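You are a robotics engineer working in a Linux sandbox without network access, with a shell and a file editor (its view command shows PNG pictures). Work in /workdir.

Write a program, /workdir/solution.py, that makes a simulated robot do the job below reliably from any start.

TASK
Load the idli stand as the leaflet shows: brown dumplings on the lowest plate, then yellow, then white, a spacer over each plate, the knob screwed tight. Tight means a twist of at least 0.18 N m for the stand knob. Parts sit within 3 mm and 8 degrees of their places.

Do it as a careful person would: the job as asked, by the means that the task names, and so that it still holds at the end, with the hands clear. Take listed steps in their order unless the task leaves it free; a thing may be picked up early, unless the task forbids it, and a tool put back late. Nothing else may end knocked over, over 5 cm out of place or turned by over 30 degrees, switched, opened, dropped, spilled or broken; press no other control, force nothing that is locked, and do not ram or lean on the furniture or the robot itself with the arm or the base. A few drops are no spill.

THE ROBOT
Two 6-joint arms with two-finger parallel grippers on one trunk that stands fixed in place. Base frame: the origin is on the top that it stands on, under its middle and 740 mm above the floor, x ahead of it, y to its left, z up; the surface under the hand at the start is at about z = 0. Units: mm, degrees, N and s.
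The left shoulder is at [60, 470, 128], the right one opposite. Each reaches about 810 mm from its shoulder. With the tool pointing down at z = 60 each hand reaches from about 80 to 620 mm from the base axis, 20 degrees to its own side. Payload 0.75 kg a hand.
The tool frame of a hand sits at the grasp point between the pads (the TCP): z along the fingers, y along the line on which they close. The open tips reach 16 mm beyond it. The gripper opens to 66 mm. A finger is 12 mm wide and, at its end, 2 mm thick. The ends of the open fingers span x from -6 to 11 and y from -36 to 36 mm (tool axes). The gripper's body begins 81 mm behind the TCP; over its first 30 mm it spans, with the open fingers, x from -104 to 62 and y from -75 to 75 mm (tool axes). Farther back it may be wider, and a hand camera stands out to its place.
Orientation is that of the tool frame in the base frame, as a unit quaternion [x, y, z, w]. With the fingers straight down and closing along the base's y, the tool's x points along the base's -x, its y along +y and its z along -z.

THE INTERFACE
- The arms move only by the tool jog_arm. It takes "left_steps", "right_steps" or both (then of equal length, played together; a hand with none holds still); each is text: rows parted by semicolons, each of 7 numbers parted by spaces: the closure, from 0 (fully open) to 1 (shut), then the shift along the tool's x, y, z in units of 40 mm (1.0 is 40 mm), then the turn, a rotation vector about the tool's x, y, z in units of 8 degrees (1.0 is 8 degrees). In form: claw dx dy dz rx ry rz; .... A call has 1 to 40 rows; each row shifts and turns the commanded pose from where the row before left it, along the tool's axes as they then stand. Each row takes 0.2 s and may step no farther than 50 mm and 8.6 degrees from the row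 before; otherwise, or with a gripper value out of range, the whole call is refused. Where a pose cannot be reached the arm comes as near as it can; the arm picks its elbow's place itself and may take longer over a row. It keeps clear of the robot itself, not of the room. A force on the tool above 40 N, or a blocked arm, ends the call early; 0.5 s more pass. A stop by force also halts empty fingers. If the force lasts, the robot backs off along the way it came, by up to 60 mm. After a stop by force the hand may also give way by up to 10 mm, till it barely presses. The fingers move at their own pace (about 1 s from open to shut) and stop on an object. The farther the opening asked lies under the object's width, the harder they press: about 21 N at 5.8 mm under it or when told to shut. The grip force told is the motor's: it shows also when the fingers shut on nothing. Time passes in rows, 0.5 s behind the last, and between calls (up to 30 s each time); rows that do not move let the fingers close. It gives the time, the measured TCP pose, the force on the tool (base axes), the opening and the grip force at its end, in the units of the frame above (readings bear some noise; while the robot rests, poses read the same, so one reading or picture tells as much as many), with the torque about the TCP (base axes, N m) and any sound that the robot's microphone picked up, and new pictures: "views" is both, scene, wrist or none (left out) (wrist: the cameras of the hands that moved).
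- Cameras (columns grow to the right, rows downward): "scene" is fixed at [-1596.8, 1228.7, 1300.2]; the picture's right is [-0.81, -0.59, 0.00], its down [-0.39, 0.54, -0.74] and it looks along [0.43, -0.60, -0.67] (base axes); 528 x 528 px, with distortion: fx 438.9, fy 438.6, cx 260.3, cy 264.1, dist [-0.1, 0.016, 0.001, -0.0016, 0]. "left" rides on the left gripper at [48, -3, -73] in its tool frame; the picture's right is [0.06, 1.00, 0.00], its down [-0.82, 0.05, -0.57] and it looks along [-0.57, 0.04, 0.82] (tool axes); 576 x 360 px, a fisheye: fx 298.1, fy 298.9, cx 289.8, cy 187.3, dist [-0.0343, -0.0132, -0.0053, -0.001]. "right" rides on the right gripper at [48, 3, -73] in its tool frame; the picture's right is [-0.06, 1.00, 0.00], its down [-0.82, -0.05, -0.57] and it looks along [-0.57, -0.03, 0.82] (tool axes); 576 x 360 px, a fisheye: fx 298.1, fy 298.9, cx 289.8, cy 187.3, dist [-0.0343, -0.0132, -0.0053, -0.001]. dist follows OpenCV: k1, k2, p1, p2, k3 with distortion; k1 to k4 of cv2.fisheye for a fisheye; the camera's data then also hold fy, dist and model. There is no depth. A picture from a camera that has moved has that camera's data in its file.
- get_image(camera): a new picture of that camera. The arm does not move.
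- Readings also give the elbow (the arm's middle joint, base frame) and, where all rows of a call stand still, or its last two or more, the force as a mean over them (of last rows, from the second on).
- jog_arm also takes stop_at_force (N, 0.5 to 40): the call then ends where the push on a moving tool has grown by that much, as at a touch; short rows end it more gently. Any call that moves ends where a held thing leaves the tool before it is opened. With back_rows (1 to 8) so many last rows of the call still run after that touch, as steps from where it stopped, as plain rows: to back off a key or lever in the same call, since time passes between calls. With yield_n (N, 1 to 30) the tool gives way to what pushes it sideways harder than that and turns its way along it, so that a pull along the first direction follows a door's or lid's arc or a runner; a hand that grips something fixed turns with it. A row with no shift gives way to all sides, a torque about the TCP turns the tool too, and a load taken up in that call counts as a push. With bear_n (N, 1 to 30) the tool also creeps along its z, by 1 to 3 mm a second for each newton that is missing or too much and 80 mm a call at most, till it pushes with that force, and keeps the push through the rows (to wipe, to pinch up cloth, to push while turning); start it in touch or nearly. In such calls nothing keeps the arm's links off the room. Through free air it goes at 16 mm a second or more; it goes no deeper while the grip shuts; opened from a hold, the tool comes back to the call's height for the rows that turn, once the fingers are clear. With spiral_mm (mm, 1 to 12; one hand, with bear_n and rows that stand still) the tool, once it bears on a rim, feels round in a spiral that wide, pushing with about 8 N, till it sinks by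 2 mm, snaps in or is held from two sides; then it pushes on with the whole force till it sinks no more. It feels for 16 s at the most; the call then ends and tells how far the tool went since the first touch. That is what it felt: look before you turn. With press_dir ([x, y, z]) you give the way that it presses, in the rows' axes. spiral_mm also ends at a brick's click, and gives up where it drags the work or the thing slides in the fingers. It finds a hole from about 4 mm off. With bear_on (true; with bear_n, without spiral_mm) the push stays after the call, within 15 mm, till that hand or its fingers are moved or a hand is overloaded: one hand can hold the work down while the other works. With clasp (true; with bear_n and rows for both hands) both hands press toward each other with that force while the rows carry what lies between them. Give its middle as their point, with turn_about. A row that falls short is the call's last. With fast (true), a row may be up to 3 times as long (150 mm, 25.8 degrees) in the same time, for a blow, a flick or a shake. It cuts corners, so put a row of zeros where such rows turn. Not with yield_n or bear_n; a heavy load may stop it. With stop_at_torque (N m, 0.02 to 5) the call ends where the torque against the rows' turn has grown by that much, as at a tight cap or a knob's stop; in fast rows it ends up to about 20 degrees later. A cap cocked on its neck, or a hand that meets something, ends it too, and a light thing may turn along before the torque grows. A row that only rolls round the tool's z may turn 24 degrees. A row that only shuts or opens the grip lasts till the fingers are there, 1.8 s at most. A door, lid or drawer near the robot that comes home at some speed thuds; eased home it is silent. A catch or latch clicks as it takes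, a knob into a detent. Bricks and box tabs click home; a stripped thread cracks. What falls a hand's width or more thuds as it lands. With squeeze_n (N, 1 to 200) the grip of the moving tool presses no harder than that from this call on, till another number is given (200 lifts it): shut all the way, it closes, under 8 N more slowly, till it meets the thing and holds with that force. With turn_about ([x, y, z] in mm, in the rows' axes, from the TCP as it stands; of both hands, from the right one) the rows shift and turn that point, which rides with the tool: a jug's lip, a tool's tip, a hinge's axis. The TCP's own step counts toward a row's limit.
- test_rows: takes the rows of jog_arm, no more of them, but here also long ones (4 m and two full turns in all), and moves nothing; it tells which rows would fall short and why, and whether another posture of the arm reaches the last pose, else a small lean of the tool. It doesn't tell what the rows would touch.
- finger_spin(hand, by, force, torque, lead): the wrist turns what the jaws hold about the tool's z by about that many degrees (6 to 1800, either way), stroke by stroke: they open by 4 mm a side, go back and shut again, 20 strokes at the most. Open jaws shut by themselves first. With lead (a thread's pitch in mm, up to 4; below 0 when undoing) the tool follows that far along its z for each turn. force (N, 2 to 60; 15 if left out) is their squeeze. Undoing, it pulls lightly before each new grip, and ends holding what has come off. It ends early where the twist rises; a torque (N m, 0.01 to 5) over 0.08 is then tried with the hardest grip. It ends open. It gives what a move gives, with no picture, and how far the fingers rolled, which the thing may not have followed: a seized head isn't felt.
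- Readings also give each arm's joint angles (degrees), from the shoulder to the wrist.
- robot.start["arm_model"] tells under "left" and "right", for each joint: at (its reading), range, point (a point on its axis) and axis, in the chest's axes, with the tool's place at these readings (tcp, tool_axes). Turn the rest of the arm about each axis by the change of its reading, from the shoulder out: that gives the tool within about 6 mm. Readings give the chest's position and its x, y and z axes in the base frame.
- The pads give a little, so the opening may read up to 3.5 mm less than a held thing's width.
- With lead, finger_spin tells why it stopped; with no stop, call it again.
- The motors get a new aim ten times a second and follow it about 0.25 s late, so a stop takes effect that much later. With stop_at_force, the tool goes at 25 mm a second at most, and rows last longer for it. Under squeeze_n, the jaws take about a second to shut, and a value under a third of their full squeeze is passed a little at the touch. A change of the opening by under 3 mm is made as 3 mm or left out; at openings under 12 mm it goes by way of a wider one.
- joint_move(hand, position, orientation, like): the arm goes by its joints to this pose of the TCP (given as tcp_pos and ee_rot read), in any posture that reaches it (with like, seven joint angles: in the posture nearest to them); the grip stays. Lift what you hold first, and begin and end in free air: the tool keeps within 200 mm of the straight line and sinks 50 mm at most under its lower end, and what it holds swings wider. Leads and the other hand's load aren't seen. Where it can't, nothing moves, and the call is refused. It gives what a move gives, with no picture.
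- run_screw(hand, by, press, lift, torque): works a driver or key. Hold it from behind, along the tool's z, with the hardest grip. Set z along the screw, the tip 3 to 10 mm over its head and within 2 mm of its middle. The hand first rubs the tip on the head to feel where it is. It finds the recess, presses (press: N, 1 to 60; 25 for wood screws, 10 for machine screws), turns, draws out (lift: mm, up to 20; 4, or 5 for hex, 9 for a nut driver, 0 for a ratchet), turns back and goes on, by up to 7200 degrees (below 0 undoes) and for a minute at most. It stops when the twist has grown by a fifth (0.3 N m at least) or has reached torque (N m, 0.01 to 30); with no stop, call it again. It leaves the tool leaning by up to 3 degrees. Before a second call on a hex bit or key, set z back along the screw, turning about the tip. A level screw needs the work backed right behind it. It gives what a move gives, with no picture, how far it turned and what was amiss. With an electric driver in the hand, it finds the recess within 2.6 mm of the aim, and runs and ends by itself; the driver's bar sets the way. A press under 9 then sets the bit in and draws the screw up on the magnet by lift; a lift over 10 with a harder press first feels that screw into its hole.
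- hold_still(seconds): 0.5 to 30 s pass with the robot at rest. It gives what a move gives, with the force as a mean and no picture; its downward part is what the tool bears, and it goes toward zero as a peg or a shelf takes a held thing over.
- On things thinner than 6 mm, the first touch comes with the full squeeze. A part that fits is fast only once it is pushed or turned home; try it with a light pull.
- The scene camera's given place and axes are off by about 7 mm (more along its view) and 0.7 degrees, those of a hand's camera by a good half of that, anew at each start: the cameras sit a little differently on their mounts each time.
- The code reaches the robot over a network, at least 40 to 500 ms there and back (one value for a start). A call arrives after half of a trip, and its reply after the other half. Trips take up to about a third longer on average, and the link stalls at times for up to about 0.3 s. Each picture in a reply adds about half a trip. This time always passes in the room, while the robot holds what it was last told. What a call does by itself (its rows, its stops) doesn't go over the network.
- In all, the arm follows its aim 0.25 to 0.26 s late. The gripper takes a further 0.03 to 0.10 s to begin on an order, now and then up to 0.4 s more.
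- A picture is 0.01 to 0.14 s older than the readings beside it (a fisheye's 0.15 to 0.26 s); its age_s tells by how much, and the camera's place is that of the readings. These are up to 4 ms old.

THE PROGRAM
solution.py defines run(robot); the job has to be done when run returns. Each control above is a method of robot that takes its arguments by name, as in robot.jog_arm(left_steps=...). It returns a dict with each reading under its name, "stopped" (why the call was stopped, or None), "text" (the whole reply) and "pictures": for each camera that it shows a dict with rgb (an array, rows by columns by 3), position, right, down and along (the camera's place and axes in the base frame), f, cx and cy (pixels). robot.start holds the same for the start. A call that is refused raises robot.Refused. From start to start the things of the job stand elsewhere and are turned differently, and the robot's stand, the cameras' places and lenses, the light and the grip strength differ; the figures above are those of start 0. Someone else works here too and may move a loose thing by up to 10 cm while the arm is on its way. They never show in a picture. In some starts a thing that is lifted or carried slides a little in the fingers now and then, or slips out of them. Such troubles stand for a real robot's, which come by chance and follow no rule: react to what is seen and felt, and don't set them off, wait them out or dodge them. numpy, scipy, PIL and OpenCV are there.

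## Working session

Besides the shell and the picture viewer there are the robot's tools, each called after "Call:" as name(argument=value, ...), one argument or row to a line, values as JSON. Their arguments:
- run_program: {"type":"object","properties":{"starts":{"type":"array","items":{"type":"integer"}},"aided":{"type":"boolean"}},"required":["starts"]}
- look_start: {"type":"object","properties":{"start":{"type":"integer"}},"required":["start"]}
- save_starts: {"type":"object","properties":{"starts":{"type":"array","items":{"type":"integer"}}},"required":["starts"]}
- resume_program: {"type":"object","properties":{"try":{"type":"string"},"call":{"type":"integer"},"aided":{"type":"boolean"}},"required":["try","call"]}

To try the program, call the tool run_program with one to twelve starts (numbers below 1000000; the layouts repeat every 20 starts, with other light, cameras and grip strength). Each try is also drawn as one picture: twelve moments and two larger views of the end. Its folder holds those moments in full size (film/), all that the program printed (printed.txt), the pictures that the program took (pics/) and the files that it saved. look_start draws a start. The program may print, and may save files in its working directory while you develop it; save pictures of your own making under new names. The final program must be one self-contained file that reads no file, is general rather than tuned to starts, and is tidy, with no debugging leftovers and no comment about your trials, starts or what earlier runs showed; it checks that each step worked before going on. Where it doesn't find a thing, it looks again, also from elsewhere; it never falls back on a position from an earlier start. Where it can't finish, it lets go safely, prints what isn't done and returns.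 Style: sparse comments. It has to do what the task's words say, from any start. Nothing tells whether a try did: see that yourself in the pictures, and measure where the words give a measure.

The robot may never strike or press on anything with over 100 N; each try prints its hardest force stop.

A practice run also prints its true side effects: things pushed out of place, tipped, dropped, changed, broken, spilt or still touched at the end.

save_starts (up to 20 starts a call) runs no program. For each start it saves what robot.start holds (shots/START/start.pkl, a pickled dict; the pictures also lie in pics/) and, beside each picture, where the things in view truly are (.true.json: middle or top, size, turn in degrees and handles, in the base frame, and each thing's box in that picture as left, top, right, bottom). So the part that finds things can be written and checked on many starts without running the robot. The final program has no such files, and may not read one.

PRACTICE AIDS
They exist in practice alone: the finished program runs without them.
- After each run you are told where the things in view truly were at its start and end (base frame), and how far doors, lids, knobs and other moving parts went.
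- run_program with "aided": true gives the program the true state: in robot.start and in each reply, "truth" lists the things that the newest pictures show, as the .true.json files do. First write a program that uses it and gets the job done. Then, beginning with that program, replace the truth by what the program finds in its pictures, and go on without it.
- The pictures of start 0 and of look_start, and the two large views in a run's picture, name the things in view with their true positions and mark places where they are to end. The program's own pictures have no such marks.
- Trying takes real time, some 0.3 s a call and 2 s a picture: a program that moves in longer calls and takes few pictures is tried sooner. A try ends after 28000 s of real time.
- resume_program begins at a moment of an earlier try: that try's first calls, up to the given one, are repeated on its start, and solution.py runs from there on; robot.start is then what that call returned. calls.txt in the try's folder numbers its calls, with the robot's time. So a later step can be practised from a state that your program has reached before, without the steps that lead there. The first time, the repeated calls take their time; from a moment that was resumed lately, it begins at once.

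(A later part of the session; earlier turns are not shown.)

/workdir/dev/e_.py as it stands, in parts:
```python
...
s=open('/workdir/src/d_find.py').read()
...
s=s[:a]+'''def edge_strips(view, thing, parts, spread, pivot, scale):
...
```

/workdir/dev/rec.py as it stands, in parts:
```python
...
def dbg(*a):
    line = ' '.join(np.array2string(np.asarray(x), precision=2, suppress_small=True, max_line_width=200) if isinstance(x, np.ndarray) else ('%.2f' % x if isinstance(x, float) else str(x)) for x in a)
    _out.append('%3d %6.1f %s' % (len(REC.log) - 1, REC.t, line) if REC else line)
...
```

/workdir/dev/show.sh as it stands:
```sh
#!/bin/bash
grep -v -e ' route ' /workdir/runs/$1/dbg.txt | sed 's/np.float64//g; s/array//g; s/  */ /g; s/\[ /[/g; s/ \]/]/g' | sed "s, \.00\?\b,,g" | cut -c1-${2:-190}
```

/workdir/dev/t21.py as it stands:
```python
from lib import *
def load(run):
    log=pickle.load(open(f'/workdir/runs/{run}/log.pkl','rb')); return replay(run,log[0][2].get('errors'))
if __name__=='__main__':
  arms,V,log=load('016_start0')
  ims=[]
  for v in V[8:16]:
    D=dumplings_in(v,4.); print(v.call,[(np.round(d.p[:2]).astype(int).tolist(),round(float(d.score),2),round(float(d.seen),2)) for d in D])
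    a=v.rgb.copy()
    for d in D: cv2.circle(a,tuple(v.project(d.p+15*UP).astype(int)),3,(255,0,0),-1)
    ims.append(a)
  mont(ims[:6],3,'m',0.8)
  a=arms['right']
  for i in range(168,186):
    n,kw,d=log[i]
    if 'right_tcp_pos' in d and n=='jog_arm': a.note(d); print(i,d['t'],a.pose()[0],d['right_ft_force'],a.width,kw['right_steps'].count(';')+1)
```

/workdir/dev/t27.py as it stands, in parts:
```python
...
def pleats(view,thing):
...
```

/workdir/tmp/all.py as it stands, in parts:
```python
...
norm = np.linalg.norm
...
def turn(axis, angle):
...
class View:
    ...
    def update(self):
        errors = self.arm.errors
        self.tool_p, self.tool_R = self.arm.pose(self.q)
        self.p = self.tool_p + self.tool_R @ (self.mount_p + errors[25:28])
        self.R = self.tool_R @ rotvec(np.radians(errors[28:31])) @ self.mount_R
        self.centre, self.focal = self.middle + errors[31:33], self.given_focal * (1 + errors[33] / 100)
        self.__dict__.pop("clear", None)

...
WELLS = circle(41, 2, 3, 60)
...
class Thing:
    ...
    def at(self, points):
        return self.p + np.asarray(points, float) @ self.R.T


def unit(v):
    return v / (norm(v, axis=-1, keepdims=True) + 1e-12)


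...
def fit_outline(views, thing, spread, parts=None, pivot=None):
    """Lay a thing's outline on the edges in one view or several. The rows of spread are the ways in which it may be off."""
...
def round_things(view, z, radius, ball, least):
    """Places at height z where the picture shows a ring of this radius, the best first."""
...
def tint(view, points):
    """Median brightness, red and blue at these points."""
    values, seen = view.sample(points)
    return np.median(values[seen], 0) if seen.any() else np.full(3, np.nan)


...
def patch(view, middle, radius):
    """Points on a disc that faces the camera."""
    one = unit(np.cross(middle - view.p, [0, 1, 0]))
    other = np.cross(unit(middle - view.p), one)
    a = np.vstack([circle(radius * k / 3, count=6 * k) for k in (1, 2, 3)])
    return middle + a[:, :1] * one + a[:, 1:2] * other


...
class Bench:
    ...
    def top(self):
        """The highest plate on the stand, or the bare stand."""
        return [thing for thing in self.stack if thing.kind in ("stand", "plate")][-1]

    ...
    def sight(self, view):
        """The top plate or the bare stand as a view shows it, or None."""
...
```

View /workdir/tmp/m.png

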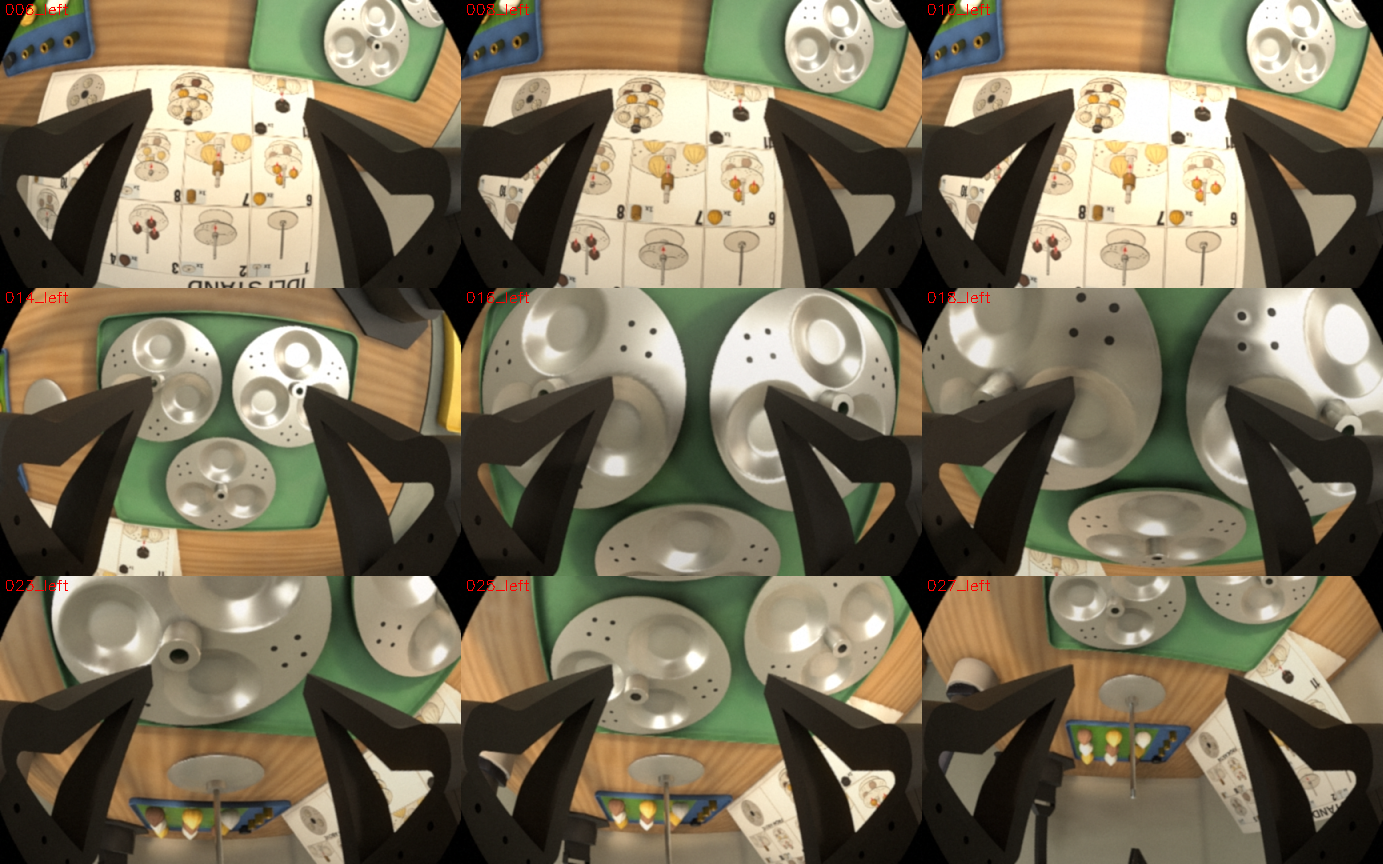

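```bash
cd /workdir/dev && python3 - <<'E'
import cv2,numpy as np
ims=[cv2.imread('/workdir/runs/003_start0/pics/%s.png'%n)[::-1,::-1] for n in ('006_left','009_left','012_left','019_right')]
im=np.vstack([np.hstack(ims[:2]),np.hstack(ims[2:])]); cv2.imwrite('/workdir/tmp/m.png',cv2.resize(im,None,fx=1.3,fy=1.3,interpolation=cv2.INTER_CUBIC))
E
```

```text
(no output)
```

View /workdir/tmp/m.png

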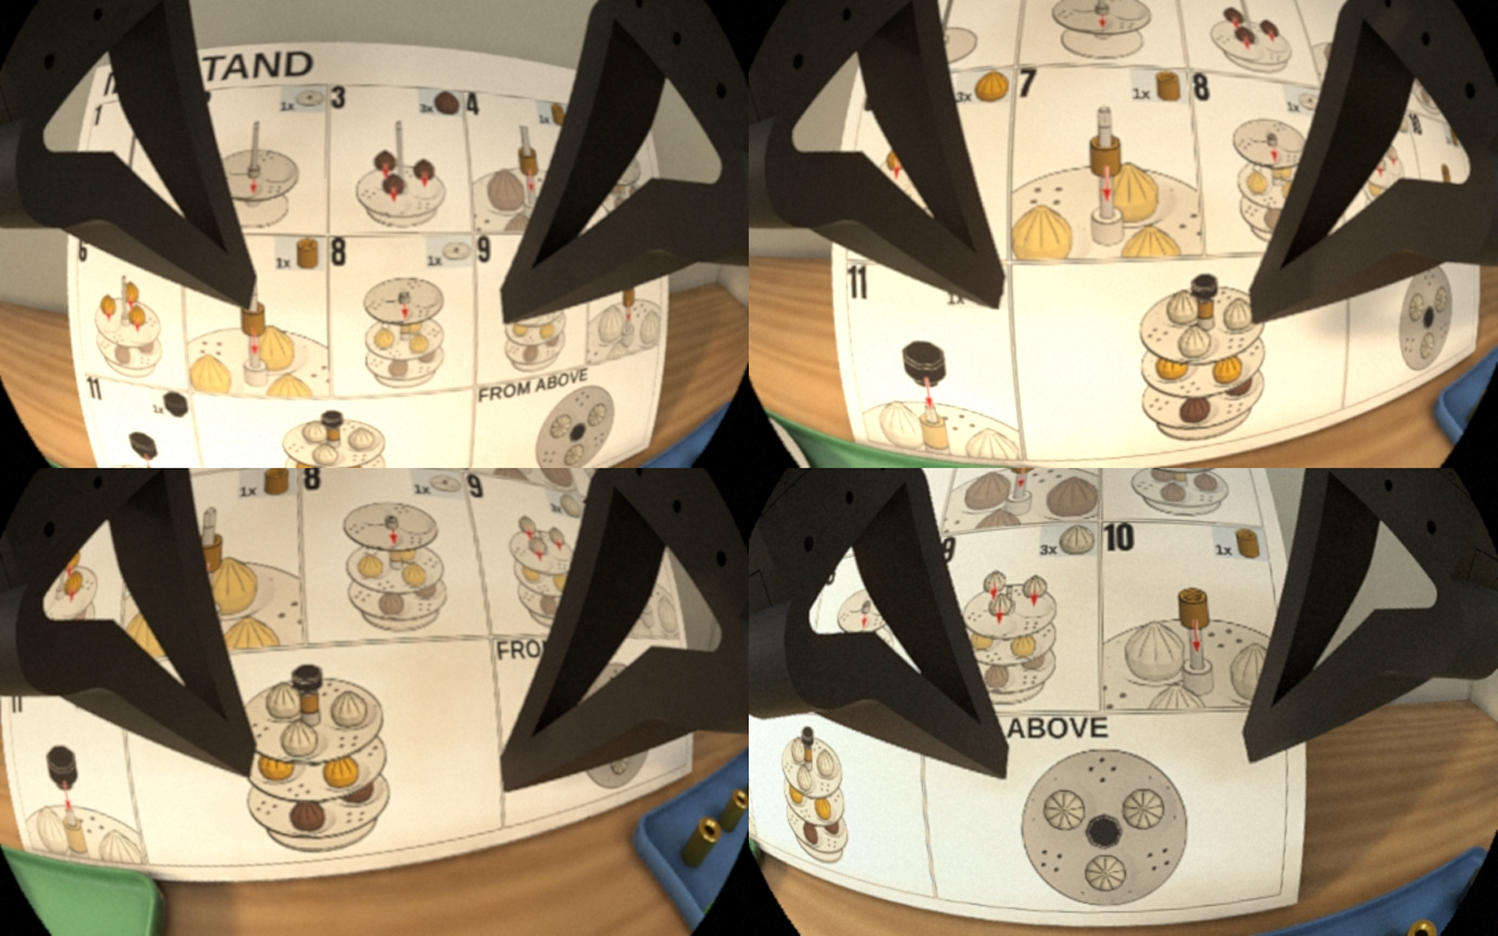

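```bash
cd /workdir && grep -H -e HALT -e 'Trouble:' runs/0{1,2}*/dbg.txt | cut -c1-220; grep -H 'inhand' runs/028*/dbg.txt runs/01[678]*/dbg.txt | python3 -c "
import sys,re
for l in sys.stdin:
    m=re.search(r'inhand (\w+) \[(.*?)\] \[(.*?)\]',l); d=[float(x) for x in m[2].split()]; r=[float(x) for x in m[3].split()]
    t=re.search(r'T\((.*?)\)',l); e=[float(x) for x in t[1].split()[:3]] if t else [0,0,0]
    if max(map(abs,d))>3.5 or max(map(abs,r))>6 or max(map(abs,e))>3.5: print(re.sub(' +',' ',l.strip())[5:170])
" | head -60
```

```text
runs/013_start7/dbg.txt:<run_path>.Trouble: no free way for the right hand
runs/014_start0/dbg.txt:159  249.4 HALT out of reach ["row 2 (row 2: the arm would meet the robot's body; short by 10.0 mm and 0.0 degrees)"]
runs/014_start0/dbg.txt:<run_path>.Trouble: the right hand was stopped: out of reach
runs/017_start0/dbg.txt: 89  147.3 HALT stopped in row 6 (left hand): the held thing left the tool; the commanded pose is now the measured one []
runs/017_start0/dbg.txt:<run_path>.Trouble: the left hand was stopped: stopped in row 6 (left hand): the held thing left the tool; the commanded pose is now the measured one
runs/018_start13/dbg.txt:465  654.0 HALT out of reach ["row 5 (row 5: the arm would meet the robot's body; short by 4.0 mm and 0.0 degrees)"]
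runs/018_start13/dbg.txt:<run_path>.Trouble: the left hand was stopped: out of reach
runs/028_start100/dbg.txt:157  230.1 HALT stopped in row 8 (right hand): the force on the tool passed its limit at 40 N (the readings are from after the stop) (hand on the other arm); the commanded pose is now the measur
runs/028_start100/dbg.txt:<run_path>.Trouble: the right hand was stopped: stopped in row 8 (right hand): the force on the tool passed its limit at 40 N (the readings are from after the stop) (hand on the other arm); the 
runs/028_start101/dbg.txt:166  237.7 HALT out of reach ['row 7 (row 7: the arm would meet the other arm; short by 3.0 mm and 1.0 degrees)']
runs/028_start101/dbg.txt:<run_path>.Trouble: the right hand was stopped: out of reach
runs/028_start102/dbg.txt:591  934.1 HALT out of reach ["row 6 (row 6: the arm would meet the robot's body; short by 6.0 mm and 0.0 degrees)"]
runs/028_start102/dbg.txt:<run_path>.Trouble: the right hand was stopped: out of reach
runs/028_start105/dbg.txt:<run_path>.Trouble: the dumpling is not where it was
runs/028_start107/dbg.txt:144  217.5 HALT stopped in row 9 (right hand): the force on the tool passed its limit at 40 N (the readings are from after the stop) (hand on the other arm); the commanded pose is now the measur
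runs/028_start107/dbg.txt:<run_path>.Trouble: the right hand was stopped: stopped in row 9 (right hand): the force on the tool passed its limit at 40 N (the readings are from after the stop) (hand on the other arm); the 
runs/028_start108/dbg.txt:334  537.3 HALT out of reach ["row 5 (row 5: the arm would meet the robot's body; short by 12.0 mm and 0.0 degrees)"]
runs/028_start108/dbg.txt:<run_path>.Trouble: the right hand was stopped: out of reach
runs/028_start112/dbg.txt:151  212.8 HALT out of reach ['row 9 (row 9: the arm would meet the other arm; short by 5.0 mm and 2.0 degrees)']
runs/028_start112/dbg.txt:<run_path>.Trouble: the right hand was stopped: out of reach
028_start100/dbg.txt:148 218.0 inhand dumpling [-1.56 1.59 3.66] [-0. -0. 0.] 0.60 0.56 T(0.4 0.1 4.4 t0)
028_start102/dbg.txt:211 356.4 inhand spacer [ 1.53 -0.33 -1.21] [0. 6.45 0. ] 0.80 0.72 T(0.2 0.2 -0.8 t4)
028_start103/dbg.txt:162 218.3 inhand dumpling [-1.92 0.11 5.21] [-0. -0. 0.] 0.63 0.60 T(0.4 0.6 5.7 t0)
028_start103/dbg.txt:166 223.7 inhand dumpling [-0.06 -0. 0.39] [-0. 0. 0.] 0.57 0.57 T(-0.2 0.3 6.5 t1)
028_start103/dbg.txt:185 245.7 inhand dumpling [-1.32 0.33 3.57] [-0. 0. 0.] 0.72 0.70 T(-0.2 0.3 3.4 t1)
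028_start105/dbg.txt:270 434.4 inhand plate [ 1.97 0.04 -2.01] [-4.24 5.91 -6.54] 0.55 0.55 T(-0.4 -0.9 0.1 y0 t5)
028_start108/dbg.txt:152 247.3 inhand dumpling [-0.12 0.11 0.37] [-0. 0. 0.] 0.57 0.57 T(0.6 0.4 4.5 t0)
018_start13/dbg.txt:153 229.4 inhand dumpling [-1. 0.89 4.89] [-0. 0. 0.] 0.61 0.56 T(1.5 0.3 2.2 t1)
018_start4/dbg.txt:165 232.7 inhand dumpling [-1.19 -0.7 3.33] [-0. -0. -0.] 0.55 0.51 T(0.5 0.2 5.8 t0)
```

```bash
cd /workdir && ls runs/028_start103 && head -c 600 runs/028_start103/printed.txt; cd dev; cat > t34.py <<'E'
from t21 import *
from t27 import pleats
import re
for run in sorted(glob.glob('/workdir/runs/028*'))+sorted(glob.glob('/workdir/runs/018*')):
    name=os.path.basename(run)
    try: S=pickle.load(open(run+'/snaps.pkl','rb'))
    except Exception: continue
    s=pickle.loads(S[min(S)])
    print(name,{k:v.round(2).tolist() if 0 else np.round(v.astype(float),2).tolist() for k,v in s['state']['shades'].items()})
    arms,V,log=load(name); byc={v.call:v for v in V}
    out={'refind':[], 'RESULT':[]}; L=open(run+'/dbg.txt').read().split('\n')
    for l in L:
        if 'found dumpling' in l or 'RESULT' in l:
            v=byc[int(l.split()[0])]; c=v.tool_p+v.tool_R@[3,0,74]
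            T=[t for t in v.truth if 'dumpl' in t['name']]
            if not T: continue
            t=min(T,key=lambda t:norm(np.array(t['centre'])-c))
            th=fit_outline(v,Thing('dumpling',[*(c[:2]),t['centre'][2]-19]),[2,2,0,0,0,0])
            out['RESULT' if 'RESULT' in l else 'refind'].append('%s%.2f'%(t['name'][0],pleats(v,th)))
    print('   tray',*out['refind']); print('   well',*out['RESULT'])
    n=[];k=0
    for l in L:
        if ' probe 14' in l: k+=1
        if ' leave plate' in l or ' leave spacer' in l or ' leave knob' in l: n.append(l.split()[3][0]+str(k)); k=0
    print('   probes',*n)
log=pickle.load(open('/workdir/runs/028_start105/log.pkl','rb')); seen={}
for i,(n,kw,d) in enumerate(log):
    for t in d.get('truth') or []:
        if 'dumpl' in t['name'] and t['centre'][2]==23: seen.setdefault((t['name'],tuple(t['centre'])),[]).append(i)
for k,v in seen.items(): print(k,v[0],v[-1])
E
python3 t34.py; ./show.sh 028_start105 | tail -22 | head -10
```

```text
calls.txt
dbg.txt
film
film.png
log.pkl
pics
printed.txt
snaps.pkl
solution.py
028_start100 {'yellow': [4.9, 0.23, -0.85], 'white': [5.28, 0.05, -0.12], 'brown': [4.55, 0.26, -0.23]}
   tray b0.08 b0.14
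   well b0.17 b0.02
   probes p1
028_start101 {'yellow': [4.83, 0.21, -0.83], 'white': [5.2, 0.04, -0.11], 'brown': [4.45, 0.25, -0.21]}
   tray b0.17
   well
   probes p4
028_start102 {'yellow': [5.02, 0.18, -0.87], 'white': [5.42, 0.01, -0.13], 'brown': [4.71, 0.21, -0.24]}
   tray b0.12 b0.27 b0.26 y0.28 y0.29 y0.31 w0.45 w0.39 w0.40
   well b0.09 b0.23 b0.08 y0.16 y0.11 y0.17 y0.27 w0.28 w0.34 w0.32 w0.29 w0.30
   probes p1 s1 p1 s5 p1 s1
028_start103 {'yellow': [4.81, 0.19, -0.76], 'white': [5.19, 0.01, -0.04], 'brown': [4.45, 0.22, -0.15]}
   tray b0.13 b0.21 b0.19 y0.19 y0.22 y0.24 w0.35 w0.32 w0.29
   well b0.15 b0.12 b0.20 b0.24 y0.17 y0.04 y0.18 w0.28 w0.31 w0.22
   probes p1 s1 p1 s1 p1 s1 k1
028_start105 {'yellow': [5.05, 0.22, -0.86], 'white': [5.41, 0.05, -0.12], 'brown': [4.76, 0.26, -0.25]}
   tray b0.19 b0.26 b0.20 y0.28
   well b0.14 b0.28 b0.18 y0.32
   probes p1 s1 p2
028_start107 {'yellow': [5.03, 0.18, -0.79], 'white': [5.47, 0.0, -0.07], 'brown': [4.75, 0.26, -0.23]}
   tray b0.41 b0.43
   well b0.51 b0.41
   probes p1
028_start108 {'yellow': [4.91, 0.21, -0.83], 'white': [5.31, 0.04, -0.09], 'brown': [4.61, 0.25, -0.2]}
   tray b0.17 b0.28 b0.32 y0.31 y0.31 y0.34
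   well b0.13 b0.11 b0.25 b0.09 y0.34 y0.20 y0.21
   probes p1 s1 p1
028_start112 {'yellow': [5.01, 0.21, -0.85], 'white': [5.36, 0.03, -0.12], 'brown': [4.72, 0.25, -0.22]}
   tray b0.11 b0.15
   well b0.17
   probes p1
018_start13 {'yellow': [4.99, 0.19, -0.81], 'white': [5.42, 0.01, -0.09], 'brown': [4.67, 0.22, -0.19]}
   tray b0.17 b0.17 b0.27 y0.35 y0.36 y0.41
   well b0.11 b0.07 b0.18 b0.20 b0.19 y0.08 y0.35 y0.32
   probes p1 s1 p1 s5
018_start4 {'yellow': [4.95, 0.23, -0.88], 'white': [5.33, 0.06, -0.15], 'brown': [4.62, 0.28, -0.26]}
   tray b0.17 b0.24 b0.23 y0.33 y0.34 y0.39
   well b0.07 b0.21 b0.18 b0.12 y0.30 y0.06 y0.03 y0.30
   probes p1 s1 p1
018_start6 {'yellow': [4.77, 0.24, -0.92], 'white': [5.21, 0.07, -0.18], 'brown': [4.49, 0.28, -0.28]}
   tray b0.14 b0.23 b0.26 y0.27 y0.33 y0.31 w0.41 w0.42 w0.40
   well b0.07 b0.04 b0.26 b0.07 y0.32 y0.15 y0.26 w0.32 w0.29 w0.37 w0.34 w0.30
   probes p1 s1 p1 s1 p1 s1 k0
('brown dumpling', (260.0, -167.0, 23.0)) 0 124
('brown dumpling', (331.0, -239.0, 23.0)) 0 152
('brown dumpling', (403.0, -311.0, 23.0)) 0 172
('yellow dumpling', (328.0, -164.0, 23.0)) 0 300
('yellow dumpling', (400.0, -236.0, 23.0)) 0 39
('yellow dumpling', (266.0, -317.0, 23.0)) 0 325
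('white dumpling', (397.0, -161.0, 23.0)) 0 325
('white dumpling', (263.0, -242.0, 23.0)) 0 325
('white dumpling', (335.0, -314.0, 23.0)) 0 325
('yellow dumpling', (425.0, -253.0, 23.0)) 40 325
('brown dumpling', (259.0, -167.0, 23.0)) 125 125
('brown dumpling', (405.0, -312.0, 23.0)) 173 173
('yellow dumpling', (329.0, -164.0, 23.0)) 301 301
321 510.2 SNAP 321 8
321 510.2 choose right dumpling 12.89 13.99 -35.00 -15.00 10
325 516.9 refind dumpling [-1.21 1.02 0.] 0.14 1.00 T(25.7 -18.2 0.3 t0)
325 516.9 Traceback (most recent call last):
 File "solution.py", line 1471, in dev_run
 try: fn(REC)
 ~~^^^^^
 File "solution.py", line 1533, in <lambda>
 def run(robot): dev_run(robot, lambda r: Job(r).work())
 ~~~~~~~~~~~^^
```

```bash
cd /workdir/dev; cat > t35.py <<'E'
from t21 import *
import time
from collections import defaultdict
BALL={'dumpling':17.8,'spacer':11.5,'knob':14.5}
TRUE=defaultdict(list); FALSE=defaultdict(list); tt=0;n=0
for run in sorted(glob.glob('/workdir/runs/028*'))+sorted(glob.glob('/workdir/runs/018*')):
    name=os.path.basename(run)
    arms,V,log=load(name); byc={v.call:v for v in V}
    for l in open(run+'/dbg.txt').read().split('\n'):
        if any('found '+k in l for k in BALL):
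            v=byc[int(l.split()[0])]; c=v.tool_p+v.tool_R@[3,0,74]
            T={}
            for nn,kw,d in log[max(0,v.call-40):v.call+1]:
                for t in d.get('truth') or []:
                    if 'stand' in t['name'] and 'idli' in t['name']: stand=np.array(t['centre'])
            T=[t for t in v.truth if any(k in t['name'] for k in BALL)]
            A=np.array([t['centre'] for t in T],float)
            for kind in BALL:
                t0=time.time(); C=round_things(v,4+BALL[kind]-1,BALL[kind],True,0.25); tt+=time.time()-t0; n+=1
                for m,sc in C:
                    if norm((m-c)[:2])>140 or norm((m-stand)[:2])<90: continue
                    sh=tint(v,patch(v,m,0.7*BALL[kind]))
                    ray=unit(m-v.p); d=norm(np.cross(A-v.p,ray),axis=1)
                    if d.min()<8 and kind in T[d.argmin()]['name']: TRUE[kind].append([sc,*sh])
                    elif d.min()>24: FALSE[kind].append([sc,*sh,*m[:2],v.call,int(name[9:])])
for k in BALL:
    t=np.array(TRUE[k]); print(k,len(t),'true pct',np.percentile(t,[0,5,50,95,100],axis=0).T.round(2).tolist())
    f=np.array(FALSE[k]); print(len(f)); print(f[np.argsort(-f[:,0])[:8]] if len(f) else '')
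print(tt/n,n/3)
E
python3 t35.py
```

```text
dumpling 164 true pct [[0.26, 0.67, 0.89, 0.94, 0.95], [4.3, 4.47, 4.94, 5.39, 5.6], [-0.01, 0.0, 0.19, 0.28, 0.29], [-0.95, -0.9, -0.23, -0.06, -0.0]]
319
[[   0.73    4.1     0.01   -0.06  415.61 -295.9   165.     13.  ]
 [   0.73    3.92    0.06   -0.15  419.79 -308.31  175.      6.  ]
 [   0.71    4.1     0.01   -0.1   471.52 -311.18  168.    102.  ]
 [   0.69    3.91    0.07   -0.11  423.8  -308.58  185.      4.  ]
 [   0.63    3.91    0.01   -0.01  467.85 -309.38  176.    103.  ]
 [   0.51    4.89   -0.16   -0.24  189.54 -171.31  115.    100.  ]
 [   0.5     4.89   -0.17   -0.2   249.52 -223.16  158.    101.  ]
 [   0.5     4.92   -0.16   -0.22  247.1  -170.92  118.    112.  ]]
spacer 44 true pct [[0.31, 0.37, 0.58, 0.73, 0.74], [3.83, 4.01, 4.41, 4.85, 4.87], [-0.17, -0.09, 0.21, 0.27, 0.29], [-0.89, -0.84, -0.66, -0.33, 0.1]]
299
[[   0.63    4.06    0.03   -0.06  535.56 -228.98  199.    108.  ]
 [   0.53    5.44   -0.     -0.14  297.19 -181.88  154.      6.  ]
 [   0.5     4.8     0.09   -0.22  503.7  -123.68  208.      6.  ]
 [   0.49    4.94    0.09   -0.18  547.44 -119.98  204.    105.  ]
 [   0.49    5.23   -0.08   -0.05  346.74 -182.64  156.    103.  ]
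 [   0.49    4.29    0.05   -0.09  470.99 -313.24  169.    105.  ]
 [   0.49    4.34   -0.19    0.19  442.32 -333.95  175.      6.  ]
 [   0.48    4.36   -0.18    0.22  449.53 -330.3   185.      4.  ]]
knob 13 true pct [[0.39, 0.46, 0.7, 0.82, 0.83], [3.87, 3.89, 4.07, 4.31, 4.34], [-0.02, -0.01, 0.02, 0.07, 0.07], [-0.15, -0.14, -0.07, 0.0, 0.01]]
364
[[   0.8     4.09    0.01   -0.06  419.32 -297.44  165.     13.  ]
 [   0.74    3.92    0.07   -0.15  424.41 -308.36  175.      6.  ]
 [   0.73    3.91    0.07   -0.12  426.93 -307.9   185.      4.  ]
 [   0.69    4.1     0.01   -0.11  473.5  -311.23  168.    102.  ]
 [   0.68    3.91    0.01   -0.02  472.06 -308.03  176.    103.  ]
 [   0.6     4.28    0.05   -0.09  467.27 -317.21  169.    105.  ]
 [   0.52    4.71   -0.27    0.3   438.31 -102.49  219.     13.  ]
 [   0.51    5.02   -0.12   -0.29  193.11 -171.95  115.    100.  ]]
0.05777579766732675 72.0
```

```bash
cd /workdir/dev; cat > t36.py <<'E'
from t21 import *
import re
class B(Bench):
    def __init__(s): pass
def tr(t): return ''
import lib; lib.tr=tr
rows=[]
for run in sorted(glob.glob('/workdir/runs/028*'))+sorted(glob.glob('/workdir/runs/018*')):
    name=os.path.basename(run); S=pickle.load(open(run+'/snaps.pkl','rb'))
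    arms,V,log=load(name)
    keys=sorted(S)
    for a,b in zip(keys,keys[1:]+[10**6]):
        s=pickle.loads(S[a]); st=s['stack']
        if len(st)%5 not in (0,1) or len(st)<5: continue
        job=B(); job.stack=[]
        for d in st:
            t=Thing(d['kind'],d['p']); vars(t).update(d); job.stack.append(t)
        vs=[v for v in V if a<v.call<b][:3 if len(st)%5==0 else 2]
        for k,v in enumerate(vs):
            if norm(v.p-job.top.p)>330: continue
            f=job.sight(v)
            if not f: print('none',name,v.call); continue
            T=v.truth; P=min((t for t in T if 'plate' in t['name']),key=lambda t:norm(np.array(t['centre'])-f.p-[0,0,14]))
            W=np.array(P['centre'])+WELLS@turn(2,np.radians(P['yaw']+90)).T
            for w in WELLS:
                d=fit_outline(v,Thing('dumpling',f.at(w),f.R),[2,2,0,0,0,0])
                D=min((t for t in T if 'dumpl' in t['name']),key=lambda t:norm(np.array(t['centre'])-d.p-[0,0,19]))
                e=min((np.array(D['centre'])-x for x in W),key=norm)[:2]
                rows.append([k+10*(len(st)%5),len(st)//5,*(d.p-f.at(w))[:2],*e,d.score,d.seen])
R=np.array(rows)
for k in np.unique(R[:,0]):
    r=R[R[:,0]==k]; err=norm(r[:,2:4]-r[:,4:6],axis=1)
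    print(k,len(r),'err',np.percentile(err,[50,90,100]),'est',np.percentile(norm(r[:,2:4],axis=1),[50,90,100]),'true',np.percentile(norm(r[:,4:6],axis=1),[50,90,100]),'score',np.percentile(r[:,6],[0,10,50]),'seen',r[:,7].min())
E
python3 t36.py
```

```text
0.0 45 err [0.66 1.22 1.45] est [1.12 1.79 2.07] true [1.15 2.   2.32] score [0.47 0.57 0.72] seen 0.896551724137931
1.0 45 err [0.8  1.23 1.49] est [1.19 1.79 2.21] true [1.15 2.   2.32] score [0.62 0.68 0.72] seen 0.8604651162790697
2.0 45 err [0.67 1.04 1.85] est [1.26 1.66 2.04] true [1.15 2.   2.32] score [0.5  0.53 0.73] seen 1.0
10.0 6 err [0.86 1.61 1.85] est [1.34 2.03 2.17] true [0.87 1.31 1.37] score [0.6  0.61 0.76] seen 1.0
11.0 33 err [0.66 1.25 1.86] est [1.23 1.73 2.08] true [1.41 1.97 2.37] score [0.55 0.66 0.79] seen 1.0
```

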